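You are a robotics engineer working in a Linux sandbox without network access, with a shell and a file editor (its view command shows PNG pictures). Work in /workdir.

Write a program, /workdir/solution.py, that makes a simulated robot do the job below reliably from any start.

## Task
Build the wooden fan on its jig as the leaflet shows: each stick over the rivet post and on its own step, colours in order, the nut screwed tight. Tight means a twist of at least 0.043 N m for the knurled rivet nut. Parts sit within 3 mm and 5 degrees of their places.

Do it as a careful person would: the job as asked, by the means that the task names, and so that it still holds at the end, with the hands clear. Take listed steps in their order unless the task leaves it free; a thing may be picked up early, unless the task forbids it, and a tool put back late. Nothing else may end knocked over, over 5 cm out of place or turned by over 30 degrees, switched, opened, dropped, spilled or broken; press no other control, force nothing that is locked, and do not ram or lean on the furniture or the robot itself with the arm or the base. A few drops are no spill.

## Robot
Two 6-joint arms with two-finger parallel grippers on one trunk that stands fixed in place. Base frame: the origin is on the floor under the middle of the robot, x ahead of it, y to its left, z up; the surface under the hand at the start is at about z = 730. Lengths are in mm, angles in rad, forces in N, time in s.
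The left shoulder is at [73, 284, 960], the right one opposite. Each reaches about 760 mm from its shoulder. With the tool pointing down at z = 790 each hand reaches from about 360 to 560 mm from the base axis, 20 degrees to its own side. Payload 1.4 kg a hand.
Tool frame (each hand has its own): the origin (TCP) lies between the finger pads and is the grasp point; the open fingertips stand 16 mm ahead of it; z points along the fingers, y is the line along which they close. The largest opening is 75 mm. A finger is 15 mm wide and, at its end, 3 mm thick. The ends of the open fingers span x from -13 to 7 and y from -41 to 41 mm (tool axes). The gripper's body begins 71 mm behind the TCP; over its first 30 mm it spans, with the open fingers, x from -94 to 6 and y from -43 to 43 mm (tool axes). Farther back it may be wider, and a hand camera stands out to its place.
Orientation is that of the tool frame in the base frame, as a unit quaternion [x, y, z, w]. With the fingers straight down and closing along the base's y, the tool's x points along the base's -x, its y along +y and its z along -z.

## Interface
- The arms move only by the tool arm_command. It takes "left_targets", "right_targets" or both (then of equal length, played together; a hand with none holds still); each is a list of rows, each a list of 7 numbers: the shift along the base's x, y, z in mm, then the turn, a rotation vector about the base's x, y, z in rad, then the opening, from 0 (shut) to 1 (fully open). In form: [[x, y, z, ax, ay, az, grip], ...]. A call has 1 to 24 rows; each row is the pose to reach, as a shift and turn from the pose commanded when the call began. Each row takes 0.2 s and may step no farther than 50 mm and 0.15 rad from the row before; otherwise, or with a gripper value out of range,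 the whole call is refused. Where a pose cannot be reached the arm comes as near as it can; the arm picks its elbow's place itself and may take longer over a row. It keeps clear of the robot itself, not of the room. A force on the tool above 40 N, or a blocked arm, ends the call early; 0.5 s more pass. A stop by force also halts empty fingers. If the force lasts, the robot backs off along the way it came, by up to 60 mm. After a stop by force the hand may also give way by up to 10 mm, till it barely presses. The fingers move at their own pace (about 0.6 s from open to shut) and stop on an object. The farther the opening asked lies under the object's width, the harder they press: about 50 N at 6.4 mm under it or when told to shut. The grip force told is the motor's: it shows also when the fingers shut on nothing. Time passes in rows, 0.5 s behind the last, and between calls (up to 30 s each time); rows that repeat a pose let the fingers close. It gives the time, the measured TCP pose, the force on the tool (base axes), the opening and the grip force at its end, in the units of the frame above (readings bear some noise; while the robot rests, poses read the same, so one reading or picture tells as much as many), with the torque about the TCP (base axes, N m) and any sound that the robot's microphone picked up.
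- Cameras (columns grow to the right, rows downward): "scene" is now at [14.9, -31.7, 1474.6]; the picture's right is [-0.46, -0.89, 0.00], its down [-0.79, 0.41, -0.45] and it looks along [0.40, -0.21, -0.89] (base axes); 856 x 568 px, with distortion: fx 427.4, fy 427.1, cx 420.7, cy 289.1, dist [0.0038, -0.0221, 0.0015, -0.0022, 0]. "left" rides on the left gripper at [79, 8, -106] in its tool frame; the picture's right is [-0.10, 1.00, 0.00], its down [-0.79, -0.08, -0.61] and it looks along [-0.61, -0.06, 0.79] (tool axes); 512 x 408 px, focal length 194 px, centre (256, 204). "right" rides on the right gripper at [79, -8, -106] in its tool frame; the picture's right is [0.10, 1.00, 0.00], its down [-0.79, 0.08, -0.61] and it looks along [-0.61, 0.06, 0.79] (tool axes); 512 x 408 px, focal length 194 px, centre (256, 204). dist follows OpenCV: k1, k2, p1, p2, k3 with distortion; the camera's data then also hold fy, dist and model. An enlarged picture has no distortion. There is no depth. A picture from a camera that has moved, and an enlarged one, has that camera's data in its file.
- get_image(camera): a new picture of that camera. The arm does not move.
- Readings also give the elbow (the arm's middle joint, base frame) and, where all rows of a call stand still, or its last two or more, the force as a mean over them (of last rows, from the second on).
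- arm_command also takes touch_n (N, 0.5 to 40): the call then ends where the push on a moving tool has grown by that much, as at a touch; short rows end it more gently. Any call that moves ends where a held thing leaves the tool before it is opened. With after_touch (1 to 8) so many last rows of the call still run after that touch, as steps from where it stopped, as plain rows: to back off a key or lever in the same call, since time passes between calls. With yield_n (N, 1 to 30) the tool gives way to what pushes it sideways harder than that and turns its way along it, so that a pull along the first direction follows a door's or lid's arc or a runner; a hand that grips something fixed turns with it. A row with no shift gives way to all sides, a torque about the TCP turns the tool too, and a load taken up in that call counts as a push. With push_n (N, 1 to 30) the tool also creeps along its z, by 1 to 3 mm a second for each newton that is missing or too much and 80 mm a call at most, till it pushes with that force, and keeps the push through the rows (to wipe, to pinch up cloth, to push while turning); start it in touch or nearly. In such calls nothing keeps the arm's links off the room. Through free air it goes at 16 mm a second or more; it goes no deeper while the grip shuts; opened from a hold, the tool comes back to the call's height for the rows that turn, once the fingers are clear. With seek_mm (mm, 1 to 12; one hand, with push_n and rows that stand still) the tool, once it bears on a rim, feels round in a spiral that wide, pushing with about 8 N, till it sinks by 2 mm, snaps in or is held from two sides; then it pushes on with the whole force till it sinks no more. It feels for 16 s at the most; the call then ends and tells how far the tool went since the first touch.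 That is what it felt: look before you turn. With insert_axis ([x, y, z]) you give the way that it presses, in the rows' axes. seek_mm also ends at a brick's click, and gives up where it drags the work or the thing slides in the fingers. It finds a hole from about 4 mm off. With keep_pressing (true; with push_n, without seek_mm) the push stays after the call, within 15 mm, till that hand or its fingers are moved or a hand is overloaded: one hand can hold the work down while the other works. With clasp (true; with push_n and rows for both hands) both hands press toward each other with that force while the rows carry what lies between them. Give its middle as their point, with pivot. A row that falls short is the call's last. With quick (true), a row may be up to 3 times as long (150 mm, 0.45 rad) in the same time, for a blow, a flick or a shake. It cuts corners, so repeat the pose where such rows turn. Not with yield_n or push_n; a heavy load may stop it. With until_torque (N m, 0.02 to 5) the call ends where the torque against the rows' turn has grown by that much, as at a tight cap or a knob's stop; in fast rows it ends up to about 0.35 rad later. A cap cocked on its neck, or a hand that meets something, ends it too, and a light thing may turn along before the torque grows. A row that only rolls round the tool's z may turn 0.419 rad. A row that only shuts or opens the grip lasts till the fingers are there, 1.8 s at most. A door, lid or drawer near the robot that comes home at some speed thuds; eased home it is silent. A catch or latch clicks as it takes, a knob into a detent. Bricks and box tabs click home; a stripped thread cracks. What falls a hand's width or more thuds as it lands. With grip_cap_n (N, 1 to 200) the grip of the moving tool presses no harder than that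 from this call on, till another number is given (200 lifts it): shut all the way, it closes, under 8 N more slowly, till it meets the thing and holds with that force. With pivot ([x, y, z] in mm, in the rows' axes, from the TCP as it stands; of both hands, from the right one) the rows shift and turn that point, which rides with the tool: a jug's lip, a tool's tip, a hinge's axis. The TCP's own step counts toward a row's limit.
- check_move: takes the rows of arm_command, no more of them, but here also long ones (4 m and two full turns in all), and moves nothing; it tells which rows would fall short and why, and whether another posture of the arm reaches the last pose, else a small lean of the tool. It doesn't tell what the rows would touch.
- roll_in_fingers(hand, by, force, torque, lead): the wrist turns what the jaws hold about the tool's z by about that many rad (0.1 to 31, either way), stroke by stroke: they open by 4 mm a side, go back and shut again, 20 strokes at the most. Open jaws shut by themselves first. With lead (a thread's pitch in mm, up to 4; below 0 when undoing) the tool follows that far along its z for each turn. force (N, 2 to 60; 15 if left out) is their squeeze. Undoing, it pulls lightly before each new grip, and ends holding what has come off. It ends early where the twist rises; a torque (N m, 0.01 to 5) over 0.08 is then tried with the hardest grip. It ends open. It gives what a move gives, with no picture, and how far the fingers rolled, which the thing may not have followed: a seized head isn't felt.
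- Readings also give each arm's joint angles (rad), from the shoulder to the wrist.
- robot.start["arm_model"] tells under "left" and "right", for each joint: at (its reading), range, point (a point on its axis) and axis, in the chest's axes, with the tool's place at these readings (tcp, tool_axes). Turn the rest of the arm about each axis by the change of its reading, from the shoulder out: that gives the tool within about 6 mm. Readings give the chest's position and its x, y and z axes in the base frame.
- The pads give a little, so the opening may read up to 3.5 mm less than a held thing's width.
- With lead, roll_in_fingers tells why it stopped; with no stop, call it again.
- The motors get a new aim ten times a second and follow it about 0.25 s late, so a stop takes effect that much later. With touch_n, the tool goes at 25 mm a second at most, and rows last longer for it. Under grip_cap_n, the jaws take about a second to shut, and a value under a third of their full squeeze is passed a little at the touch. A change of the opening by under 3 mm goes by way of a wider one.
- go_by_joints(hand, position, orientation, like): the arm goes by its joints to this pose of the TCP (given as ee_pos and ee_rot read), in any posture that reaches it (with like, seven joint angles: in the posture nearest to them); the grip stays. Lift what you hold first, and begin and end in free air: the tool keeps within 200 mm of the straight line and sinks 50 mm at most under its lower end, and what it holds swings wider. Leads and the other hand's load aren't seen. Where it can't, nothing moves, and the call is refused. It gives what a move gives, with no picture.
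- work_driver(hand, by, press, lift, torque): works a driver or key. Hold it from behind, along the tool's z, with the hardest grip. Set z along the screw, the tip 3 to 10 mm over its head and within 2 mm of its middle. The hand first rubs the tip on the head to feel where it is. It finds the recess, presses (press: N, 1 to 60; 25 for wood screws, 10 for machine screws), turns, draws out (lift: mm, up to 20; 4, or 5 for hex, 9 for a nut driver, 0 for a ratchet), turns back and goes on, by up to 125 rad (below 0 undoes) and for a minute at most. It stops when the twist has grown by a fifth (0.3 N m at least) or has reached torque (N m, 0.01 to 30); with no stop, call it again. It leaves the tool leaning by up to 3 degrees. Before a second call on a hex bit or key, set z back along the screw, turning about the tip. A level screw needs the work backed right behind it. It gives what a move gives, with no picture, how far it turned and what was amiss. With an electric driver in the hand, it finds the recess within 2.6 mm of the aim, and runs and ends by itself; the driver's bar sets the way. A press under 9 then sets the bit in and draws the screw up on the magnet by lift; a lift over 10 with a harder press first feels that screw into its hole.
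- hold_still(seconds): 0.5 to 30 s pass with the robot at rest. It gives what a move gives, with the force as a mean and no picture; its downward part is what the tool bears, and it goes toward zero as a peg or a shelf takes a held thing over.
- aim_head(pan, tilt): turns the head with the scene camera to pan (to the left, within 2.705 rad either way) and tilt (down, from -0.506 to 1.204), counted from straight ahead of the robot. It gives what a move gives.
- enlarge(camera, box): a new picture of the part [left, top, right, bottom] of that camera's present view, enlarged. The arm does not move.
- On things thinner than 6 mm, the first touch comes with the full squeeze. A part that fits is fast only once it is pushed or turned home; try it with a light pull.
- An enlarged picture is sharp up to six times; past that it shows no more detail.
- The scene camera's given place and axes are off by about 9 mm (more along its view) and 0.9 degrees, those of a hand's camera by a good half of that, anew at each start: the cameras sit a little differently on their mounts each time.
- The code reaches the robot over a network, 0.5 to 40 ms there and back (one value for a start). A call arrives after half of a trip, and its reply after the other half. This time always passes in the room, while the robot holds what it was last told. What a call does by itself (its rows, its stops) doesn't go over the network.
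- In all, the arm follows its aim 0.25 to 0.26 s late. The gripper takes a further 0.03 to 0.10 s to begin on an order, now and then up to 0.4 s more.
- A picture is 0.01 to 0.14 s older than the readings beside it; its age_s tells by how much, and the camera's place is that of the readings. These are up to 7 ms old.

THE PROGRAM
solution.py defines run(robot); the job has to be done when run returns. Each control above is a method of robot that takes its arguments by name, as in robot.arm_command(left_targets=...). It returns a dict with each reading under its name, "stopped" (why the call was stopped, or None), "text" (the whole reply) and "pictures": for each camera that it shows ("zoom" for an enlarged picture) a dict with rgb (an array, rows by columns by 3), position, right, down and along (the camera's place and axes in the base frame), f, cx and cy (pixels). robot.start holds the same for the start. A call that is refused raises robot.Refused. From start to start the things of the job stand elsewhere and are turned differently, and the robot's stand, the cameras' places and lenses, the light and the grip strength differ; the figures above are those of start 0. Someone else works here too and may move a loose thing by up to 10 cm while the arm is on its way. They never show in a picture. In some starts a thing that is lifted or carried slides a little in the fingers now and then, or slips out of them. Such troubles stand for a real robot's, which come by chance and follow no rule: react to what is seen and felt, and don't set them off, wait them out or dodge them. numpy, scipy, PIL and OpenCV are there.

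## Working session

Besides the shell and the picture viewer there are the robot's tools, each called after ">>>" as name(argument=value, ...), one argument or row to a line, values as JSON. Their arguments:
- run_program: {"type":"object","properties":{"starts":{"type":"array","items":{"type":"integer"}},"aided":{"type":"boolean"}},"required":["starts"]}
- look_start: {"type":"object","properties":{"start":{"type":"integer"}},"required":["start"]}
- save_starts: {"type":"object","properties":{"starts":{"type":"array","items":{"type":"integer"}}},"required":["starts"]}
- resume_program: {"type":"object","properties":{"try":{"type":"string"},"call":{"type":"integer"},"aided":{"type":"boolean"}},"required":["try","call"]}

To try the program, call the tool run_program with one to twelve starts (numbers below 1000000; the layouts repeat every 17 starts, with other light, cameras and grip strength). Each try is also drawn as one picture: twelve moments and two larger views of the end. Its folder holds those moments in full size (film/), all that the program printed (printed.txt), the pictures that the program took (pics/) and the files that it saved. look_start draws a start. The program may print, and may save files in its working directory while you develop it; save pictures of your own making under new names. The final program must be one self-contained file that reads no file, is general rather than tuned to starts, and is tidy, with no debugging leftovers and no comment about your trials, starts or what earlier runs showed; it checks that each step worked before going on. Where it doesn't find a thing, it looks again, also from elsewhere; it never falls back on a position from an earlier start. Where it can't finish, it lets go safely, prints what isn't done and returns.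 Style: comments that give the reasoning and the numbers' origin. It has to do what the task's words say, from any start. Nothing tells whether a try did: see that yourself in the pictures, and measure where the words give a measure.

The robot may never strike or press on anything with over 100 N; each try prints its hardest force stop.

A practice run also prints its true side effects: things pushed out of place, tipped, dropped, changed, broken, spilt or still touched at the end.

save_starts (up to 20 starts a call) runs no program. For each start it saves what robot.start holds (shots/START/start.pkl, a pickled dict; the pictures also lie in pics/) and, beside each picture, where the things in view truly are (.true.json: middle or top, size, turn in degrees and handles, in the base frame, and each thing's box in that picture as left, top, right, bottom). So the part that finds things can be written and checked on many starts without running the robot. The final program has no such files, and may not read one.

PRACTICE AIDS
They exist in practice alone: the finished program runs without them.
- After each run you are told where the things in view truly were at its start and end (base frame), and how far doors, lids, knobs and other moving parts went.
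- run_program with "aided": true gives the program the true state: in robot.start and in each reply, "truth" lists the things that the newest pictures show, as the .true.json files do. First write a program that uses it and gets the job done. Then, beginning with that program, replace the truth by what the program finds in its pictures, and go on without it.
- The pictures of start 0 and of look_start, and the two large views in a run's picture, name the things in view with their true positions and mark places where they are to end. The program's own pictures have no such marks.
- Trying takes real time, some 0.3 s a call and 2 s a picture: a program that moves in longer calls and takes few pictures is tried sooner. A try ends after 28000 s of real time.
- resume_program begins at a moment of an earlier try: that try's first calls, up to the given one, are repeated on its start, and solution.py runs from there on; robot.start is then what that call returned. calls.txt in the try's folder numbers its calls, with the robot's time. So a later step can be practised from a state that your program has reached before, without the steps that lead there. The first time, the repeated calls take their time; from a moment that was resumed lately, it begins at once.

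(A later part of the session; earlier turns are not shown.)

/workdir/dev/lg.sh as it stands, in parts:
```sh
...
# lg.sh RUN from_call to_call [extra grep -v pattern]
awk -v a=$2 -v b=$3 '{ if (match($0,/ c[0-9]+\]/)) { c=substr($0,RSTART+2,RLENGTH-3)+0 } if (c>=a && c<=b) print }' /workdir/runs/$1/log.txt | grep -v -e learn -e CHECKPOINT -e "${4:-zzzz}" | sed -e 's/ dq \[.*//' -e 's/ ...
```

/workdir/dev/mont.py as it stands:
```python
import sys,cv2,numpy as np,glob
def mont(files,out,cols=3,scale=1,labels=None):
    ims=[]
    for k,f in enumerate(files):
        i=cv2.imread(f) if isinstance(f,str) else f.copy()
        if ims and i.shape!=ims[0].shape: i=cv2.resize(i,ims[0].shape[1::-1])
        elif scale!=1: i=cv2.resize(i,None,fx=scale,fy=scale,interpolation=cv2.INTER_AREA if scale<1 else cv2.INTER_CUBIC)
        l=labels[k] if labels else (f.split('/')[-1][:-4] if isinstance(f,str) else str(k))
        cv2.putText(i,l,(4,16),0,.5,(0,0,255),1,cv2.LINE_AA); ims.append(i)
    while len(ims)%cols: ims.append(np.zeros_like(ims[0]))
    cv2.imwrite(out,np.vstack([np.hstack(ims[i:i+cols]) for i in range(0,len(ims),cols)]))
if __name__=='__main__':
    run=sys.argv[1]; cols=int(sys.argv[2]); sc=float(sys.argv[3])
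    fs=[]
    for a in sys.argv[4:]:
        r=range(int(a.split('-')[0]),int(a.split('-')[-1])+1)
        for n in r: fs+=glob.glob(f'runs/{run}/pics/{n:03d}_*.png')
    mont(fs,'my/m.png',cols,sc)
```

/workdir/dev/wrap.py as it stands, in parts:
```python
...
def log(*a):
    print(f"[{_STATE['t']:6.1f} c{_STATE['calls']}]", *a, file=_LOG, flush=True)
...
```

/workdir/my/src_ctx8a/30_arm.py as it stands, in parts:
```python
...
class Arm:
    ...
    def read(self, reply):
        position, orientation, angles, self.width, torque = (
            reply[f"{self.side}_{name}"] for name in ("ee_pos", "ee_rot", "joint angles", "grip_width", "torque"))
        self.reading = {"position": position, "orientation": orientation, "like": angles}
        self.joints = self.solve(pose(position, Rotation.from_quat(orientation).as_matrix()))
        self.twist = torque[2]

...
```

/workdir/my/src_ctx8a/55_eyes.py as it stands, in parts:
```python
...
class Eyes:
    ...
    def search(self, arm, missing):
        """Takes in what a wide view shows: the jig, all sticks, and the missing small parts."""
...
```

```bash
cd /workdir; sed -n '946,1135p' runs/033_start159/log.txt | grep -v -e learn -e CHECKP -e "fit[0-9]* jig" | sed -e 's/ dq \[.*//' -e 's/ [0-9.]*s$//' -e 's/  */ /g' -e 's/^\[ *[0-9.]* /[/' | cut -c1-150 | awk 'NR<75'; echo ...; grep -e OFFSET runs/033_start159/log.txt | tail -42 | awk '{printf "%s ", $NF}' | sed 's/\(\.[0-9]\)[0-9]*/\1/g'; echo; sed -n '988,1420p' runs/033_start159/log.txt | grep swing | awk '{ if ($8!="") print }' | sed -e 's/  */ /g' | awk '{for(i=1;i<=NF;i++) if($i=="w" && $(i+1)<22) printf "%s/%s ", $(i-1), $(i+1)}'
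```

```text
[c583] PLAN 1 2.6 nut [ 545.24 -152.37 739.73] right [ 0. 0. 120.] [ 0. 0. 54.1] -90 True
[c583] pick right nut 
[c585] fit311 NUT q=0.94 n=212 r=19 [ 0.65 -3.09 -1.03 0.06 0.13 -7.03]
[c586] settle miss(read) [-0.13 -0.21 1.12 0.17 -0.18 -0.38]
[c587] fit312 NUT q=0.96 n=212 r=7 [-1.81 3.13 -0.22 0.11 0.37 -0.05]
[c588] settle miss(read) [-0.77 0.11 -0.6 0.12 0.17 0.07]
[c589] fit313 NUT q=0.98 n=212 r=5 [ 0.11 0.11 -0.21 -0.01 0.1 1.11]
[c590] fingers 0 -> 16.4 53.9
[c591] start_nut right 
[c591] arrive right 
[c594] fit315 NUT q=0.89 n=176 r=3 [ 0.21 -0.31 -0.03 0.4 -0.65 -1.03]
[c594] in hand [ 0.97 -0.07 8.14 0.54 -0.8 119.98] 16.4
[c595] fit316 other q=0.97 n=38 r=2 [-1.1 -1.1 0. 0.02 -0.02 -0. ]
[c595] post [-1.1 -1.1] 0.97 38
[c596] settle miss(read) [-0.42 -0.39 -0.66 0.21 -0.01 0.06]
[c597] MISS [ 0.91 -1.52 1.07 0.31 -0.11 -0.2 ]
[c598] settle miss(read) [-0.62 -0.39 -1.34 -0.07 0.14 -0.11]
[c599] MISS [-0.5 -0.35 -1.35 -0.04 0.12 -0.11]
[c600] fit319 NUT q=0.87 n=175 r=3 [-0.32 0.25 -0.69 -0.5 -0.01 -0.48]
[c600] in hand [ 0.61 0.1 8.84 0.89 -0.32 120.47] 16.4
[c601] settle miss(read) [ 0.39 -0.11 -0.74 -0.09 -0.04 0.07]
[c602] MISS [ 0.41 -0.06 -0.58 -0.08 -0.08 -0. ]
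[c603] sink miss(read) [ 1.26 1.18 4.63 0.05 -0.31 -0. ] F [0.1, -0.4, 3.9]
[c604] let_go right jig
[c605] fingers 26.5 -> 26.2 0.1
[c608] fit322 NUT q=0.73 n=424 r=4 [ 0.19 -0.19 1.1 0.09 -0.03 -0.04]
[c608] OFFSET nut [ 0.19 -0.19 1.1 0.09 -0.03 -0.04] 54.1
[c608] tighten right nut 
[c611] settle miss(read) [ 0.32 -0.67 0.44 -0.01 -0.2 0.01]
[c613] fit325 NUT q=0.91 n=320 r=4 [-0.28 -0.27 1.02 -0.14 -0.27 -0.03]
[c613] OFFSET nut [-0.28 -0.27 1.02 -0.14 -0.27 -0.03] 54.1
[c614] swing 308 390 twist 0.0 w 29.4 F [3.0, 2.5, -1.6] miss [ 0.08 -2.54 -3.17 -0.21 0.32 -0.3 ]
[c615] make_up [ 0.08 -2.54 -3.17] -> [-1.5 -1.14 -2.07]
[c616] fingers 0 -> 17.5 20.7
[c618] swing 390 225 twist 0.05 w 17.5 F [2.1, 1.5, 0.9] miss [ 1.67 -2.68 0.5 -0.7 -0.6 0.19]
[c619] fingers 29.5 -> 29.4 0.0
[c620] swing 225 308 twist -0.03 w 29.4 F [-0.6, -0.7, 0.6] miss [-0.93 -0.36 2.03 0.04 -0.03 -0.16]
[c622] fit327 NUT q=0.84 n=424 r=4 [-0.1 -0.48 -0.06 -0.03 -0.24 0.42]
[c622] OFFSET nut [-0.1 -0.48 -0.06 -0.03 -0.24 0.42] 54.9159031134143
[c623] swing 308 390 twist -0.02 w 29.4 F [4.1, 1.9, -1.0] miss [ 0.03 -3.01 -3.21 -0.33 0.53 -0.43]
[c624] make_up [ 0.03 -3.01 -3.21] -> [-2.12 -1.09 0.79]
[c625] fingers 0 -> 16.8 20.9
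[c627] swing 390 225 twist 0.02 w 16.8 F [3.5, 1.6, 1.2] miss [ 2.43 -2.94 1.34 -0.86 -0.53 0.05]
[c628] fingers 29.5 -> 29.7 0.2
[c629] swing 225 308 twist 0.0 w 29.7 F [-1.7, -1.7, -0.3] miss [ 0.42 -0.53 2.47 0.2 0.07 -0.14]
[c631] fit329 NUT q=0.88 n=424 r=4 [-0.04 -0.48 -0.26 0.01 -0.17 -0.64]
[c631] OFFSET nut [-0.04 -0.48 -0.26 0.01 -0.17 -0.64] 54.869776093861965
[c632] swing 308 390 twist -0.02 w 29.7 F [2.9, 2.9, -0.7] miss [-0.2 -2.53 -3.93 -0.22 0.47 -0.25]
[c633] make_up [-0.2 -2.53 -3.93] -> [-1.86 -1.51 -1.23]
[c634] fingers 0 -> 17.8 20.2
[c636] swing 390 225 twist 0.06 w 17.8 F [3.9, 1.7, -0.3] miss [ 2. -2.27 0.26 -0.76 -0.55 0.24]
[c637] fingers 29.5 -> 29.7 0.1
[c638] swing 225 308 twist -0.04 w 29.7 F [-0.3, 0.4, -0.1] miss [-0.54 -1.45 0.98 0.1 0.06 -0.36]
[c640] fit331 NUT q=0.83 n=424 r=4 [-0.09 -0.56 -0.64 -0.02 -0.17 -0.51]
[c640] OFFSET nut [-0.09 -0.56 -0.64 -0.02 -0.17 -0.51] 54.66403963827044
[c641] swing 308 390 twist -0.05 w 29.7 F [2.8, 2.7, -1.1] miss [-0.22 -2.63 -3.52 -0.2 0.45 -0.45]
[c642] make_up [-0.22 -2.63 -3.52] -> [-2.61 -1.72 -2.6 ]
[c643] fingers 0 -> 17.8 20.4
[c645] swing 390 225 twist 0.02 w 17.5 F [3.6, 1.0, 0.0] miss [ 2.44 -3.07 0.4 -0.8 -0.8 0.08]
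[c646] fingers 29.5 -> 29.7 0.0
[c647] swing 225 308 twist -0.07 w 29.7 F [-1.0, -1.8, 0.6] miss [-0.27 -0.76 1.14 0.14 0.08 -0.4 ]
[c649] fit333 NUT q=0.85 n=424 r=4 [ 0.08 -0.53 -0.54 -0. -0.13 -0.4 ]
[c649] OFFSET nut [ 0.08 -0.53 -0.54 -0. -0.13 -0.4 ] 54.14940421366837
[c650] swing 308 390 twist -0.02 w 29.7 F [3.7, 2.6, -1.5] miss [-0.9 -1.31 -4.38 -0.15 0.54 -0.17]
[c651] make_up [-0.9 -1.31 -4.38] -> [-2.88 -2.5 -2.75]
[c652] fingers 0 -> 16.8 20.7
[c654] swing 390 225 twist 0.05 w 16.8 F [3.0, 1.6, 0.4] miss [ 2.48 -2.74 0.61 -0.82 -0.79 0.1 ]
[c655] fingers 29.5 -> 29.7 0.0
[c656] swing 225 308 twist -0.04 w 29.7 F [-2.5, -1.2, -0.4] miss [-0.86 -1.75 0.49 0.08 0.2 -0.37]
[c658] fit335 NUT q=0.88 n=424 r=4 [ 0.02 -0.63 -0.43 -0.01 -0.17 -0.5 ]
[c658] OFFSET nut [ 0.02 -0.63 -0.43 -0.01 -0.17 -0.5 ] 53.71724871710811
[c659] swing 308 390 twist -0.02 w 29.7 F [2.8, 1.7, -0.5] miss [-1.35 -1.72 -3.96 -0.4 0.43 -0.11]
[c660] make_up [-1.35 -1.72 -3.96] -> [-0.77 -1.06 1.52]
[c661] fingers 0 -> 17.8 20.6
...
29.5 33.1 36.9 54.1 54.1 54.9 54.8 54.6 54.1 53.7 53.3 52.9 52.4 52.0 51.6 51.2 50.8 50.3 49.6 46.7 48.9 49.5 49.7 49.6 50.0 49.6 46.8 48.6 49.3 49.6 49.8 50.0 49.6 49.7 49.8 49.8 49.8 50.0 49.6 49.7 49.7 50.2 
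0.05/17.5 0.02/16.8 0.06/17.8 0.02/17.5 0.05/16.8 0.03/17.8 0.03/17.1 0.05/16.8 0.05/17.8 0.04/16.8 0.06/17.8 0.01/17.8 0.04/16.8 0.21/17.8 0.17/17.8 0.24/17.8 0.21/17.8 -0.01/17.8 0.03/16.8 0.22/17.8 0.21/17.8 0.19/17.8 0.22/17.8 -0.05/17.8 0.01/17.1 0.12/17.8 0.22/17.8 0.2/17.8 0.18/17.8 -0.02/17.5 0.07/16.8 
```

```bash
cd /workdir; cat > my/t1.py <<'E'
import glob,re,sys
for f in sorted(glob.glob('/workdir/runs/03[2-9]_*/log.txt')):
    L=open(f).read().split('\n'); i=[k for k,l in enumerate(L) if '] tighten' in l]
    if not i: continue
    out=[]; 
    for l in L[i[0]:]:
        if 'OFFSET nut' in l:
            m=re.search(r'\[\s*(\S+)\s+(\S+)\s+(\S+).*\] (\S+)$',l.split('nut')[1])
            out.append('None' if not m else f'{float(m[3])+float(m[4]):.1f}')
        m=re.search(r'swing (\S+) (\S+) twist (\S+) w (\S+)',l)
        if m and float(m[4])<22: out[-1]+=f'({int(m[1])-int(m[2])}:{m[3]})'.replace('0.','.') if abs(float(m[3]))>.09 or int(m[1])<int(m[2]) else ''
        if 'TROUBLE' in l: out.append('T')
    print(f.split('/')[3][-3:], ' '.join(out[:48]))
E
python3 my/t1.py
```

```text
138 54.2 54.2 54.0 53.6 53.1 52.6 52.1 51.6 51.1 50.7 50.2 49.7 49.2 49.0 49.0 48.7(57:.22) 48.8(57:.24) 48.8(57:.18) 48.8
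139 53.9 53.5 53.1 52.6 52.2 52.0 51.4 50.9 50.5 50.3 49.7 49.2 48.7 48.8 48.4 48.4 48.3 48.0(57:.29) 48.3(57:.32) 47.7(57:.29) 48.0
140 54.7 54.5 53.8 53.6 53.1 52.5 52.2 51.7 51.1 50.8 50.2 49.7(165:.1) 49.2 49.2 49.0 49.0(57:.31) 49.0(57:.28) 48.8(57:.31) 48.6
141 55.1 54.9 54.5 54.1 53.6 53.2 53.0 52.1 51.4 50.9 50.4 49.9 49.7 49.0 49.0(57:.16) 48.8(57:.22) 48.9(57:.17) 48.8
142 54.5 54.3 53.6 T T T
144 55.0 54.8 54.2 53.9 53.6 53.1 52.7 52.3 51.8 51.2 50.9 50.4 49.9(165:.13) 49.6 49.6(165:.14) 49.3 49.4(165:.18) 49.3(57:.1) 49.4 49.4(165:.17) 49.4 49.6(165:.14) 49.5 49.5(165:.19) 49.5 49.4(165:.15) 49.6 49.5(165:.13) 49.5 49.4 49.2 49.5(165:.18) 49.4 49.5(165:.19) 49.4 49.5(165:.17) 49.3 49.5(165:.15) 49.6 49.4(165:.17) 49.4 49.2 49.5(165:.17) 49.5 49.5(165:.19) 49.3 49.4(57:.1) 49.5(165:.14)
147 54.8 54.4 53.9 53.6 53.2 52.7 52.1 51.6 51.3 50.9 50.3 49.8 49.3 48.7(57:.22) 48.6(57:.19) 48.7(57:.23) 48.6
153 54.4 53.9 53.4 53.1 52.7 52.3 51.8 51.4 51.0 50.4 49.9 49.4 49.0 48.7 48.5 48.2(57:.2) 48.3(57:.19) 48.5(57:.16) 48.3
159 55.1 54.9 54.6 54.0 53.6 53.3 52.8 52.3 52.0 51.5 51.1 50.7 50.2 49.5 T 46.0(57:.21) 49.4(57:.17) 49.7(57:.24) 49.7(57:.21) 49.6(-165:-.01) 50.1 49.6 T 46.1(57:.22) 49.1(57:.21) 49.6(57:.19) 49.8(57:.22) 49.9(-165:-.05) 50.1 49.5(165:.12) 49.8(57:.22) 49.9(57:.2) 49.8(57:.18) 49.8(-165:-.02) 50.1 49.5 T 49.7 T 49.8 T 50.3 T None T T T
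160 55.2 54.9 54.3 54.2 53.7 53.4 52.8 52.4 51.9 51.3 51.0 50.5 50.1 50.0(165:.22) 49.6(57:.33) 49.3(57:.32) 49.3
162 55.1 54.7 54.3 53.9 53.5 53.1 52.6 52.0 51.7 51.1 50.9 50.5 49.8 49.6(165:.18) 49.4 49.1 49.2 49.3 49.2 49.2 49.2 49.2 49.1 49.0 49.3 49.1 49.3 49.2 49.2
163 55.4 55.0 54.4 54.0 53.5 53.1 52.7 52.3 51.7 51.5 50.9 50.4 50.1 49.5 49.4 49.5(165:.1) 49.5 49.5 49.5 49.4 49.5 49.5 49.4 49.6 49.6 49.5 49.6 49.5(165:.11) 49.4 49.6 49.3(57:.18) 49.5(57:.13) 49.5(57:.13) 49.6(57:.17) 49.6(-165:-.07) 49.9 49.5 49.5 49.5 49.4 49.4 49.5 49.5 49.5 49.4 49.5 49.5 49.5
166 55.2 54.7 54.4 53.9 53.3 52.8 52.5 52.0 51.4 51.0 50.7 50.2 49.8 49.0(57:.34) 49.0(57:.28) 49.1(57:.34) 49.0
169 54.6 54.4 54.2 53.8 53.2 52.9 52.6 52.0 51.7 51.1 50.8 50.1 49.6 49.2(57:.18) 49.3(57:.17) 49.3(57:.21) 49.2
```

```bash
cd /workdir; for s in 162 163; do echo == $s; awk '/\] tighten/{p=1} p' runs/033_start$s/log.txt | grep -e swing -e OFFSET -e make_up -e "fingers 0" | sed -e 's/  */ /g' -e 's/^\[ *[0-9.]* /[/' | sed -n '70,92p' | cut -c1-140; done; echo; awk '/\] tighten/{p=1} p' runs/033_start163/log.txt | grep swing | sed -e 's/  */ /g' | awk '{for(i=1;i<=NF;i++) if($i=="w" && $(i+1)<22) printf "%s/%s ", $(i-1), $(i+1)}'; echo; tail -32 runs/033_start163/log.txt | grep -v -e learn -e fit| sed -e 's/  */ /g' | cut -c1-150
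```

```text
== 162
[c599] fingers 0 -> 16.8 23.6
[c601] swing 465 300 twist 0.02 w 16.8 F [2.6, 0.7, 1.2] miss [ 1.73 0.02 1.22 0.08 -0.64 0.62]
[c603] swing 300 382 twist -0.03 w 30.0 F [-4.2, -3.9, 0.6] miss [-1.47 -2.61 -0.44 -0.31 0.06 -0.16]
[c605] OFFSET nut [-0.35 -0.36 -0.79 0.09 0.04 -0.93] 50.56701755479868
[c606] swing 382 465 twist -0.04 w 30.0 F [3.1, 3.0, -0.1] miss [ 0.93 -1.69 -3.02 -0.61 0.08 -0.13]
[c607] make_up [ 0.93 -1.69 -3.02] -> [-0.57 -0.62 0.5 ]
[c608] fingers 0 -> 17.9 19.7
[c610] swing 465 300 twist 0.09 w 17.9 F [3.2, 1.8, -0.1] miss [ 2.58 -0.36 1.91 -0.13 -0.52 0.44]
[c612] swing 300 382 twist -0.06 w 29.7 F [-3.2, -2.9, -0.7] miss [ 0.02 -2.39 0.02 -0.54 0.02 -0.09]
[c614] OFFSET nut [-0.37 -0.4 -0.38 0.08 0.04 -0.4 ] 49.93776104230357
[c615] swing 382 465 twist -0.04 w 29.7 F [3.7, 1.8, -1.0] miss [ 0.22 -3.65 -2.09 -0.49 0. -0.21]
[c616] make_up [ 0.22 -3.65 -2.09] -> [-1.24 -0.77 -2.12]
[c617] fingers 0 -> 17.4 21.4
[c619] swing 465 300 twist 0.18 w 16.8 F [2.9, 1.2, -0.4] miss [ 1.31 -0.53 0.85 0.04 -0.73 1.2 ]
[c621] swing 300 382 twist -0.05 w 29.7 F [-4.1, -2.9, 0.3] miss [-1.04 -2.45 -1.09 -0.67 0.21 -0.08]
[c623] OFFSET nut [-0.26 -0.31 -0.23 0.13 0.07 -0.66] 49.63272767695317
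[c624] swing 382 411 twist -0.03 w 29.7 F [1.9, 2.0, -0.4] miss [ 1.74 -1.95 -0.25 -0.16 -0.45 -0.16]
[c625] fingers 0 -> 17.9 21.9
[c626] swing 411 354 twist 0.03 w 17.1 F [4.4, 2.1, 1.0] miss [ 2.21 -0.75 2.12 0.06 -0.4 0.16]
[c628] swing 354 382 twist -0.06 w 29.1 F [-4.5, -3.6, 1.6] miss [-0.88 -2.65 -0.86 -0.51 0.24 -0.04]
[c630] OFFSET nut [-0.27 -0.02 -0.31 0.09 0.06 -0.73] 49.45224845556437
[c631] swing 382 411 twist -0.03 w 29.1 F [4.0, 3.2, -1.4] miss [ 0.67 -2.71 -1.31 -0.29 0.03 -0.1 ]
[c632] make_up [ 0.67 -2.71 -1.31] -> [-0.6 -1.92 -1.3 ]
== 163
[c764] swing 465 300 twist 0.04 w 17.6 F [1.7, 0.8, 0.6] miss [1.46 0.05 1.36 0.04 0.02 0.87]
[c766] swing 300 382 twist 0.0 w 29.5 F [-4.0, -1.8, -0.4] miss [ 2.67 0.19 1.82 0.04 -0.24 -0.19]
[c768] OFFSET nut [-0.43 0.15 -0.21 0.14 0.16 -0.13] 49.605272061615295
[c769] swing 382 465 twist -0.03 w 29.5 F [3.5, 1.7, -1.1] miss [ 0.83 -1.29 -1.76 -0.22 0.55 -0.34]
[c770] fingers 0 -> 16.9 20.0
[c772] swing 465 300 twist 0.09 w 17.6 F [2.6, 1.0, 0.1] miss [ 1.48 0.15 1.26 0.08 -0.25 0.73]
[c774] swing 300 382 twist -0.04 w 29.5 F [-3.8, -1.2, 0.4] miss [ 0.75 -0.41 0.05 -0.16 -0.06 -0.22]
[c776] OFFSET nut [-0.54 0.19 0.1 0.1 0.16 -0.11] 49.43682810730116
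[c777] swing 382 465 twist -0.01 w 29.5 F [3.5, 2.0, -1.2] miss [ 1.48 -0.94 -1.73 -0.35 0.34 -0.16]
[c778] fingers 0 -> 16.9 23.6
[c780] swing 465 300 twist 0.1 w 17.6 F [2.4, 0.7, 0.4] miss [ 1.83 0.18 1.04 -0.09 -0.16 0.59]
[c782] swing 300 382 twist -0.04 w 29.5 F [-2.6, -1.0, 0.3] miss [ 0.82 -0.08 0.07 -0.17 0.02 0.03]
[c784] OFFSET nut [-0.49 0.16 -0.06 0.13 0.12 -0.19] 49.513069340413374
[c785] swing 382 465 twist -0.03 w 29.5 F [3.7, 0.9, -0.6] miss [ 1.08 -0.12 -2.15 -0.43 0.23 -0.48]
[c786] fingers 0 -> 16.9 23.4
[c788] swing 465 300 twist 0.04 w 17.6 F [2.3, -0.1, 0.6] miss [ 1.61 -0.04 0.96 -0.09 0.1 0.77]
[c790] swing 300 382 twist -0.03 w 29.5 F [-2.2, -0.6, 0.7] miss [ 1.72 -0.2 0.04 -0.15 -0.02 0.04]
[c792] OFFSET nut [-0.46 0.16 0.06 0.12 0.1 -0.14] 49.46713107147875
[c793] swing 382 465 twist 0.0 w 29.5 F [2.9, 1.6, -0.2] miss [ 1.25 -1.23 -1.43 -0.17 -0.02 -0.16]
[c794] fingers 0 -> 16.9 20.3
[c796] swing 465 300 twist 0.09 w 17.5 F [3.1, 0.3, 1.5] miss [ 1.69 0.09 1.42 -0.18 -0.13 0.7 ]
[c798] swing 300 382 twist -0.05 w 29.5 F [-2.9, -1.2, -0.8] miss [ 0.77 -1.1 0.03 -0.26 0.05 -0.07]
[c800] OFFSET nut [-0.54 0.22 0.02 0.14 0.08 -0.18] 49.51132862661167

0.04/16.9 0.06/17.6 0.03/17.5 0.01/16.7 0.02/17.6 0.05/17.5 0.04/16.9 0.0/17.6 0.0/17.5 0.05/16.7 0.05/17.6 0.02/16.9 0.05/17.6 0.04/17.6 0.09/17.6 0.1/17.6 0.04/17.6 0.09/17.5 0.07/17.6 0.09/17.6 0.07/17.6 0.07/17.6 0.06/17.6 0.08/17.6 0.06/17.5 0.07/17.5 0.09/17.6 0.11/17.6 0.08/17.5 0.08/17.6 0.18/17.6 0.13/17.6 0.13/17.6 0.17/17.6 -0.07/17.5 0.09/16.7 0.06/17.6 0.08/17.6 0.05/17.6 0.08/17.6 0.09/17.6 0.08/17.6 0.09/17.5 0.06/17.6 0.07/17.6 0.09/17.6 0.07/17.5 0.07/17.6 0.07/17.5 0.08/17.6 0.1/17.6 0.18/17.6 0.16/17.6 0.15/17.6 0.12/17.6 -0.05/17.5 0.08/16.9 0.06/17.6 0.17/17.6 0.17/17.6 0.14/17.6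 0.13/17.6 0.2/17.6 
[1894.9 c1153] swing 382 411 twist 0.01 w 29.7 F [3.4, 1.1, -1.3] miss [-0.62 -0.99 -2.36 -0.22 0.29 -0.1 ]
[1896.5 c1154] fingers 0 -> 17.6 20.2
[1899.6 c1155] swing 411 354 twist 0.14 w 17.6 F [2.8, 1.2, 0.7] miss [ 1.48 -1.24 1.47 -0.12 -0.28 1.14]
[1900.7 c1156] fingers 29.5 -> 29.7 0.1
[1902.9 c1157] swing 354 382 twist -0.04 w 29.7 F [-2.7, -1.5, 0.9] miss [ 0.8 1.07 0.82 -0.19 -0.2 -0.26]
[1902.9 c1159] OFFSET nut [-0.35 0.19 0.06 0.17 0.12 -0.28] 49.360194532593155
[1904.9 c1160] swing 382 411 twist -0.03 w 29.7 F [3.7, 1.2, -1.3] miss [-0.75 -1.1 -2.64 -0.23 0.29 -0.28]
[1906.4 c1161] fingers 0 -> 17.6 20.0
[1909.8 c1162] swing 411 354 twist 0.13 w 17.6 F [3.8, 1.2, 0.5] miss [ 2.14 -0.84 1.82 -0.09 -0.32 1.09]
[1910.9 c1163] fingers 29.5 -> 29.7 0.2
[1913.0 c1164] swing 354 382 twist 0.0 w 29.7 F [-2.4, -1.6, 0.8] miss [-0.04 -0.17 -0.13 -0.08 -0.14 -0.18]
[1913.0 c1166] OFFSET nut [-0.37 0.07 -0. 0.1 0.11 -0.19] 49.406675888178185
[1915.2 c1167] swing 382 411 twist -0.02 w 29.7 F [4.0, 2.0, -1.0] miss [-1.04 -1.62 -2.49 -0.4 0.26 -0.22]
[1916.3 c1168] make_up [-1.04 -1.62 -2.49] -> [-0.72 -0.47 -1.47]
[1917.8 c1169] fingers 0 -> 17.5 22.0
[1921.0 c1170] swing 411 354 twist 0.2 w 17.6 F [3.4, 1.2, 1.0] miss [ 1.34 -1.27 1.6 -0.04 -0.32 1.03]
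[1922.1 c1171] fingers 29.5 -> 29.7 0.1
[1924.2 c1172] swing 354 382 twist -0.04 w 29.7 F [-3.0, -1.3, 1.0] miss [-0.01 -0.7 0.51 -0.13 -0.24 -0.01]
[1924.2 c1174] OFFSET nut [-0.42 0.07 -0.03 0.12 0.08 -0.2 ] 49.406151179874065
[1926.3 c1175] leave right
[1926.3 c1175] withdraw
[1927.5 c1176] fingers 37.7 -> 37.6 0.0
[1928.9 c1178] CALL go_by_joints {'hand': 'right', 'position': [412.4, -130.9, 857.1], 'orientation': [-0.148, 0.988, 0.015, -0.036], 'like': [0.414, 
```

```bash
cd /workdir; sed -n '1397,1432p' runs/033_start159/log.txt | grep -v -e CHECKP | sed -e 's/ dq \[.*//' -e 's/ [0-9.]*s$//' -e 's/  */ /g' -e 's/^\[ *[0-9.]* /[/' | cut -c1-190; python3 dev/v.py 033_start159 4 0.9 c935 c936 c944 c946 c947 c951
```

```text
[c939] TROUBLE the right arm fell short: stopped in row 24 (right hand): the held thing left the tool; the commanded pose is now the measured one
[c939] withdraw
[c940] fingers 8.0 -> 8.0 0.0
[c942] CALL go_by_joints {'hand': 'right', 'position': [448.6, -40.8, 856.9], 'orientation': [0.141, 0.986, -0.004, 0.086], 'like': [0.56, 0.834, 0.0, 1.117, 1.063, 1.686, 0.834]} 
[c942] tighten right nut 
[c944] fit411 jig q=0.72 n=405 r=13 [-0.94 -0.24 0.63 -0.17 0.21 0.04]
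[c944] fit412 jig q=0.44 n=408 r=13 [ 6.01 -2.52 -5.9 -0.64 -0.23 -0.07]
[c944] fit413 jig q=0.66 n=405 r=13 [-1.39 0.17 0.04 -0.24 -0.06 -0.39]
[c944] fit414 jig q=0.71 n=405 r=13 [-0.9 -0.29 0.83 -0.25 0.25 0.06]
[c944] fit415 jig q=0.60 n=405 r=13 [-1.43 -4.08 5.37 -0.9 0.36 -0.07]
[c944] learn jig [442.36 -39.63 741.86] 85.1 off [-0.06 0.52 0.7 -0.45 0.05 1.28] left [ 0.75 -0.23 0.66 -0.4 0.06 0.03]
[c945] settle miss(read) [ 0.03 -0.45 0.19 -0.12 -0.08 0.02]
[c946] fit416 jig q=0.77 n=375 r=6 [-0.58 0.46 0.28 -0. 0.05 -0.07]
[c946] fit417 jig q=0.44 n=390 r=6 [-2.95 -1.04 -6.73 -0.11 -0.05 0.01]
[c946] fit418 jig q=0.68 n=376 r=6 [-1.13 0.84 -0.13 0. -0.24 -0.49]
[c946] fit419 jig q=0.64 n=362 r=6 [-1.1 -4.26 5.45 -0.78 0.27 -0.04]
[c946] fit420 jig q=0.63 n=361 r=6 [-1.12 -4.27 5.46 -0.78 0.28 -0.03]
[c946] learn jig [442.09 -39.29 741.86] 85.1 off [-0.06 0.52 0.69 -0.44 0.05 1.28] left [ 0.78 -0.34 0.33 -0.36 0. 0.05]
[c947] fit421 NUT q=0.56 n=376 r=4 [-2.07 1.45 -4.07 0.34 -0.04 0.3 ]
[c947] OFFSET nut None 50.21297351503795
[c947] TROUBLE the nut is not seen on the post
[c947] withdraw
[c948] fingers 37.0 -> 37.1 0.1
[c950] CALL go_by_joints {'hand': 'right', 'position': [436.7, -40.0, 857.2], 'orientation': [-0.271, 0.96, 0.023, 0.062], 'like': [0.599, 0.857, 0.0, 1.08, 1.073, 1.567, 0.049]} 
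[c951] fit422 jig q=0.69 n=422 r=8 [ 1.94 -1.36 0.98 -0.16 -0.11 -0.19]
[c951] fit423 jig q=0.45 n=424 r=8 [-0.21 -1.93 -9.41 -0.21 -0.04 -0.16]
[c951] fit424 jig q=0.66 n=422 r=8 [ 1.51 -0.91 0.09 -0.14 -0.48 -0.67]
[c951] fit425 jig q=0.69 n=422 r=8 [ 2. -1.4 1.08 -0.2 -0.05 -0.17]
[c951] fit426 jig q=0.59 n=423 r=8 [ 1.24 -4.58 5.62 -0.85 -0.34 -0.56]
[c951] TROUBLE the jig is not where it was
[c951] withdraw
[c952] fingers 45.1 -> 45.1 0.1
[c954] CALL go_by_joints {'hand': 'right', 'position': [436.8, -41.1, 861.0], 'orientation': [-0.27, 0.961, 0.021, 0.059], 'like': [0.597, 0.859, 0.0, 1.061, 1.094, 1.567, 0.047]} 
```

View /workdir/my/m.png

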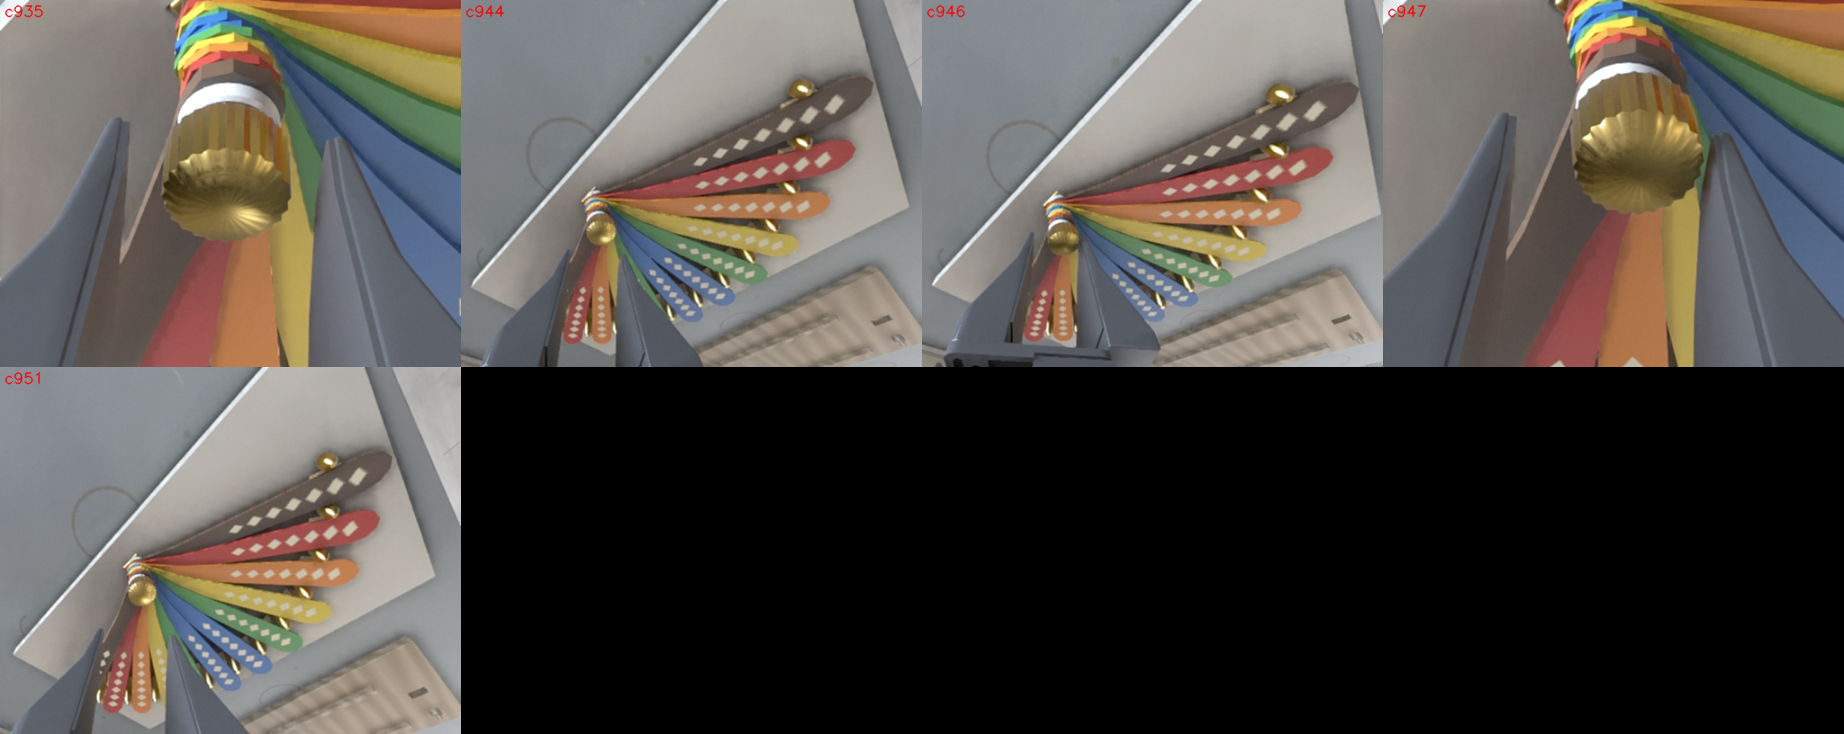

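```bash
cd /workdir; grep -n -e TROUBLE -e PLAN runs/033_start168/log.txt | sed -e 's/  */ /g' | cut -c1-150 | sed -n '6,60p'
```

```text
379:[ 232.3 c199] PLAN 12 12.5 orange [338.15 112.54 750.35] left [0. 0. 0.] [239.75 -92.4 732.2 ] -70 False
397:[ 269.8 c215] PLAN 12 1.8 orange [ 358.83 -524.2 750.1 ] right [0. 0. 0.] [ 0. 0. 11.9] 44 True
433:[ 302.1 c237] PLAN 11 20.4 yellow [506.29 106.26 750.28] left [ 0. 0. 180.] [236.72 -40.29 732.2 ] 90 False
450:[ 341.5 c252] PLAN 11 5.1 yellow [236.72 -40.29 732.2 ] right [ 0. -8. 0.] [ 0. 0. 14.1] 31 True
494:[ 384.2 c279] PLAN 10 26.0 green [548.76 106.4 750.3 ] left [ -0. -7.85 179.83] [236.72 -40.29 732.2 ] 90 False
519:[ 435.3 c300] PLAN 10 9.5 green [236.72 -40.29 732.2 ] right [ 0. -8. 0.] [ 0. 0. 16.3] 19 True
530:[ 459.2 c310] TROUBLE the right arm fell short: stopped in row 11 (right hand): the held thing left the tool; the commanded pose is now the measur
565:[ 474.1 c356] PLAN 10 9.8 green [ 569.19 -500.8 750.09] right [ 9.85 -23.94 -2.09] [ 0. 0. 16.3] 19 True
611:[ 520.7 c384] PLAN 9 18.7 blue [ 402.21 -517.89 750.13] right [0. 0. 0.] [ 0. 0. 18.5] 6 True
650:[ 554.5 c406] PLAN 8 17.9 blue [424.14 111.35 750.12] right [ 37.42 -0. 176.07] [ 239.75 -458.18 732.2 ] 70 False
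667:[ 592.6 c421] PLAN 8 0.8 blue [ 239.75 -458.18 732.2 ] right [0. 0. 0.] [ 0. 0. 20.7] -6 True
707:[ 628.1 c445] PLAN 7 0.5 green [239.55 -90.08 749.54] right [0. 0. 0.] [ 0. 0. 22.9] -19 True
722:[ 637.9 c450] TROUBLE the green is not where it was
734:[ 647.7 c467] PLAN 7 1.4 green [241.88 -89.6 749.74] right [ 0. -8. 0.] [ 0. 0. 22.9] -19 True
748:[ 658.6 c471] TROUBLE the green is not where it was
760:[ 668.6 c488] PLAN 7 0.9 green [242.08 -88.99 749.79] right [0. 0. 0.] [ 0. 0. 22.9] -19 True
793:[ 692.0 c499] TROUBLE the fingers do not get down to the green
798:[ 697.1 c502] PLAN 7 5.7 green [218.23 -89.32 749.17] right [15. 0. 0.] [ 0. 0. 22.9] -19 True
816:[ 715.1 c514] TROUBLE the fingers do not get down to the green
821:[ 720.0 c517] PLAN 7 8.4 green [216.67 -89.16 749.42] right [14.98 7.95 1.05] [ 0. 0. 22.9] -19 True
841:[ 736.7 c527] TROUBLE the fingers do not get down to the green
846:[ 741.4 c530] PLAN 7 4.2 green [234.97 -86.66 748.77] right [4.99 7.99 0.35] [ 0. 0. 22.9] -19 True
862:[ 756.9 c540] TROUBLE the fingers do not get down to the green
867:[ 761.8 c543] PLAN 7 1.2 green [238.04 -87.43 748.51] right [0. 8. 0.] [ 0. 0. 22.9] -19 True
884:[ 778.4 c554] TROUBLE the fingers do not get down to the green
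889:[ 783.3 c557] PLAN 7 2.5 green [240.79 -88.18 748.34] right [0. 0. 0.] [ 0. 0. 22.9] -19 True
905:[ 798.9 c567] TROUBLE the fingers do not get down to the green
910:[ 803.8 c570] PLAN 7 2.0 green [243.68 -87.56 748.14] right [0. 8. 0.] [ 0. 0. 22.9] -19 True
926:[ 819.2 c580] TROUBLE the fingers do not get down to the green
```

```bash
cd /workdir; sed -n '530,564p;707,735p' runs/033_start168/log.txt | grep -v -e CHECKP | sed -e 's/ dq \[.*//' -e 's/ [0-9.]*s$//' -e 's/  */ /g' -e 's/^\[ *[0-9.]* /[/' -e 's/ off \[.*//' | cut -c1-130 | grep -v "fit[0-9]* jig" | grep -v -e "learn [orybj]" -e "learn gu" | head -50; python3 dev/v.py 033_start168 4 0.9 c447 c450 c492 c499
```

```text
[c310] TROUBLE the right arm fell short: stopped in row 11 (right hand): the held thing left the tool; the commanded pose is now t
[c310] withdraw
[c311] fingers 0 -> 0.0 34.4
[c312] fingers 8.0 -> 7.9 0.1
[c314] CALL go_by_joints {'hand': 'right', 'position': [328.7, -96.0, 855.6], 'orientation': [-0.494, 0.868, 0.039, 0.038], 'like'
[c314] look_round 
[c328] fit211 STICK q=0.59 n=283 r=4 [ 1.46 5.62 -10.58 1.5 0.59 0.51]
[c328] fit212 STICK q=0.88 n=283 r=4 [ 2.7 -2.95 -11.89 -0.25 5.67 0.19]
[c328] fit213 STICK q=0.82 n=283 r=4 [ 2.6 -0.51 -4.33 1.09 -0.36 0.66]
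[c328] fit214 STICK q=0.84 n=283 r=4 [-0.69 -0.1 0.35 0.55 0.01 0.24]
[c328] fit215 STICK q=0.84 n=283 r=4 [-4.42 0.96 4.87 0.53 0.57 -0.11]
[c328] fit216 STICK q=0.95 n=283 r=4 [-6.68 1.78 7.08 0.71 0.48 -0.01]
[c328] SEARCHED right [296.97 -99.44 893.22] missing ['green'] [('nut', [289, -452, 742]), ('washer', [323, -662, 751])]
[c342] fit217 STICK q=0.64 n=283 r=4 [ 1.75 4.17 -8.37 0.33 3.71 0.03]
[c342] fit218 STICK q=0.87 n=283 r=4 [ 1.32 -2.46 -5.91 2.99 1.19 0.71]
[c342] fit219 STICK q=1.00 n=283 r=4 [ 0.53 0.23 -1.21 -0.25 0.54 -0.09]
[c342] fit220 STICK q=0.83 n=283 r=4 [-2.64 0.78 3.9 -0.58 1.52 -0.8 ]
[c342] fit221 STICK q=0.85 n=283 r=4 [ 2.89 -0.89 -4.88 0.98 -1. 0.81]
[c342] fit222 STICK q=1.00 n=283 r=4 [-0.06 -0.27 -0.06 -0.19 0.31 -0.12]
[c342] fit223 STICK q=0.82 n=283 r=4 [-2.86 0.36 3.51 0.31 0.08 0.11]
[c342] fit224 STICK q=0.89 n=283 r=4 [-4.63 0.46 5.34 0.3 -0.13 0.37]
[c342] SEARCHED right [ 308.46 -127.89 977.11] missing ['green'] [('nut', [290, -452, 742]), ('washer', [324, -662, 752])]
[c356] fit225 STICK q=0.82 n=283 r=4 [ 2.24 2.95 -10.29 0.1 2.23 0.19]
[c356] learn green [238.17 -81.67 749.04] 88.7
[c356] fit226 STICK q=0.95 n=283 r=4 [ 1.78 -4.25 -7.65 0.01 2.81 0.21]
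[c356] SEARCHED right [247.71 -63.86 949.6 ] missing [] [('nut', [290, -452, 742]), ('washer', [324, -662, 752])]
[c445] PLAN 7 0.5 green [239.55 -90.08 749.54] right [0. 0. 0.] [ 0. 0. 22.9] -19 True
[c445] pick right green 
[c447] fit265 STICK q=0.55 n=252 r=18 [ 9.92 -2.94 -1.36 -0.19 -0.68 -0.65]
[c447] fit266 STICK q=0.71 n=283 r=18 [ 9.86 6.27 -13.82 1.4 -1.11 -0.51]
[c447] fit267 STICK q=0.70 n=283 r=18 [ 9.86 5.99 -13.43 1.33 -1.09 -0.53]
[c447] fit268 STICK q=0.53 n=265 r=18 [ 9.92 -3.29 -1.72 0.05 -0.82 -0.65]
[c447] fit269 STICK q=0.52 n=283 r=18 [ 9.16 -10.92 6.59 0.17 -0.89 0.26]
[c447] learn green [244.25 -89.78 748.38] 88.3
[c449] make_up [-0.28 -0.22 8.94] -> [-0.08 -0.51 8.54]
[c449] settle miss(read) [-0.08 -0.51 8.54 -0.16 -0.12 -0.03]
[c450] fit270 STICK q=0.55 n=257 r=8 [ 1.32 1.29 -3.13 0.74 -0.27 0.63]
[c450] fit271 STICK q=0.64 n=260 r=8 [ 0.94 6.27 -8.62 1.06 -2.52 0.05]
[c450] fit272 STICK q=0.66 n=260 r=8 [ 0.84 3.91 -6.48 0.83 -2.46 -0.14]
[c450] fit273 STICK q=0.64 n=243 r=8 [ 0.78 2.93 -4.25 2.05 -1.18 -0.45]
[c450] fit274 STICK q=0.61 n=230 r=8 [ 0.72 8.05 -3.64 2.93 -0.34 -0.53]
[c450] TROUBLE the green is not where it was
[c450] withdraw
[c451] fingers 37.3 -> 37.3 0.2
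[c453] CALL go_by_joints {'hand': 'right', 'position': [248.7, -59.4, 847.2], 'orientation': [-0.687, 0.727, -0.002, 0.001], 'like
[c453] look_round 
[c467] fit275 STICK q=0.82 n=283 r=4 [ 1.66 2.07 -8.18 0.7 0.81 0.11]
[c467] learn green [240.77 -86.95 749.39] 88.4
[c467] fit276 STICK q=0.95 n=283 r=4 [ 1.54 -3.03 -5.78 -0.6 2.65 0.02]
[c467] SEARCHED right [247.87 -58.83 937.72] missing [] [('nut', [291, -453, 742]), ('washer', [326, -662, 752])]
```

View /workdir/my/m.png

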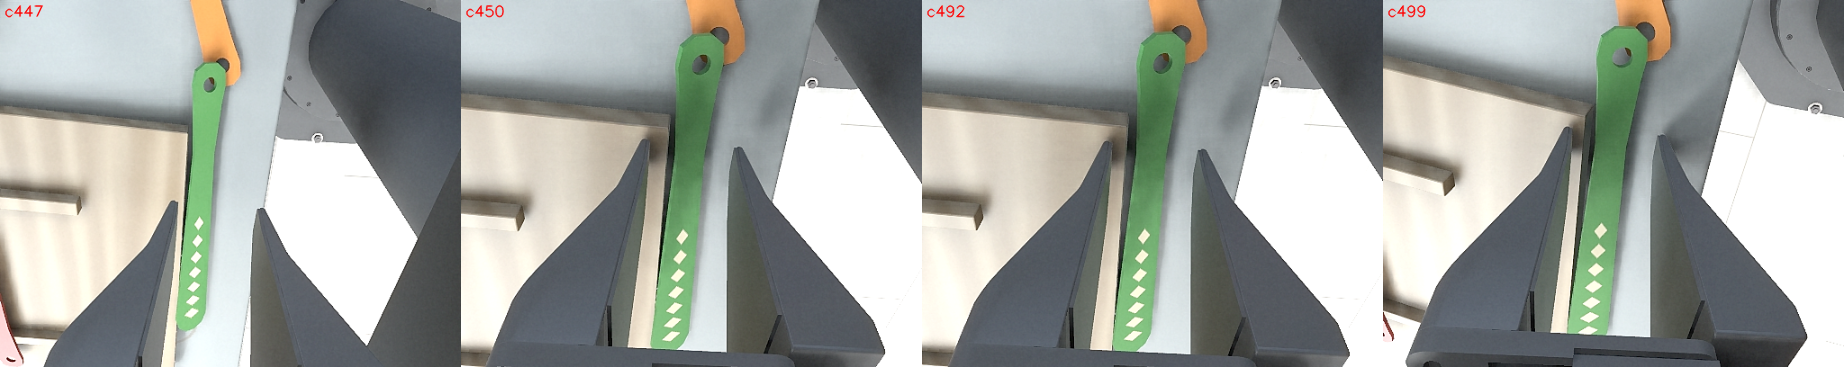

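```bash
cd /workdir; for f in runs/0{2[6-9],3[0-3]}_*/log.txt; do awk -v f=$f '/PLAN/{p=$0} /\] tighten/{p=""} /TROUBLE.*left the tool/ && p!="" {print substr(f,6,12), p; print "     ", $0}' $f; done | sed -e 's/  */ /g' -e 's/TROUBLE.*stopped//' -e 's/; the comm.*//' | cut -c1-150; echo; grep -n -e TROUBLE -e FORCED runs/033_start169/log.txt | cut -c1-130
```

```text
026_start102 [ 37.5 c77] PLAN 16 1.2 post [ 218.42 -230.21 730.08] right [-2.09 7.82 29.95] [-0. -0. -8.] 0 True
 [ 73.0 c98]  in row 12 (right hand): the held thing left the tool
027_start125 [ 269.5 c208] PLAN 13 6.1 red [ 473.81 -219.76 749.88] right [0. 0. 0.] [0. 0. 9.7] 56 True
 [ 299.6 c219]  in row 18 (right hand): the held thing left the tool
027_start125 [ 907.1 c591] PLAN 10 19.6 green [ 599.73 -224.91 749.96] right [10. 0. 0.] [ 300.86 -140.56 732.2 ] 10 False
 [ 944.3 c606]  in row 11 (right hand): the held thing left the tool
032_start141 [ 358.0 c263] PLAN 9 12.1 blue [474.99 407.79 750.09] left [0. 8. 0.] [309.37 190.57 732.2 ] -60 False
 [ 377.4 c273]  in row 4 (left hand): the held thing left the tool
032_start143 [ 185.6 c160] PLAN 12 4.5 orange [412.29 361.68 750.41] left [-4.99 7.99 -0.35] [ 0. 0. 11.9] 44 True
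 [ 202.6 c168]  in row 11 (left hand): the held thing left the tool
032_start145 [ 264.4 c214] PLAN 10 13.8 green [619.29 353.69 750.29] left [9.98 7.98 0.7 ] [324.31 145.58 732.2 ] -80 False
 [ 292.2 c227]  in row 5 (left hand): the held thing left the tool
032_start145 [ 467.8 c434] PLAN 7 3.6 green [ 599.1 -257.51 750.09] right [10. 0. 0.] [ 0. 0. 22.9] -19 True
 [ 492.1 c447]  in row 14 (right hand): the held thing left the tool
032_start149 [ 102.8 c163] PLAN 16 0.7 post [273.77 13.31 730. ] right [0. 0. 0.] [-0. -0. -8.] 0 True
 [ 507.9 c405]  in row 10 (right hand): the held thing left the tool
033_start168 [ 435.3 c300] PLAN 10 9.5 green [236.72 -40.29 732.2 ] right [ 0. -8. 0.] [ 0. 0. 16.3] 19 True
 [ 459.2 c310]  in row 11 (right hand): the held thing left the tool
033_start169 [ 294.9 c244] PLAN 9 4.4 blue [449.86 302.63 750.18] left [-4.99 7.99 -0.35] [ 0. 0. 18.5] 6 True
 [ 313.6 c254]  in row 10 (left hand): the held thing left the tool

444:[ 313.6 c254] TROUBLE the left arm fell short: stopped in row 10 (left hand): the held thing left the tool; the commanded pose
481:[ 349.4 c286] TROUBLE the fingers do not get down to the blue
506:[ 377.4 c303] TROUBLE the fingers do not get down to the blue
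531:[ 406.8 c320] TROUBLE the fingers do not get down to the blue
944:[ 737.0 c556] FORCED DROP at [ 288.93 -418.84  836.15]
945:[ 737.0 c556] TROUBLE dev drop
1042:[ 805.8 c619] TROUBLE the nut is not where it was
```

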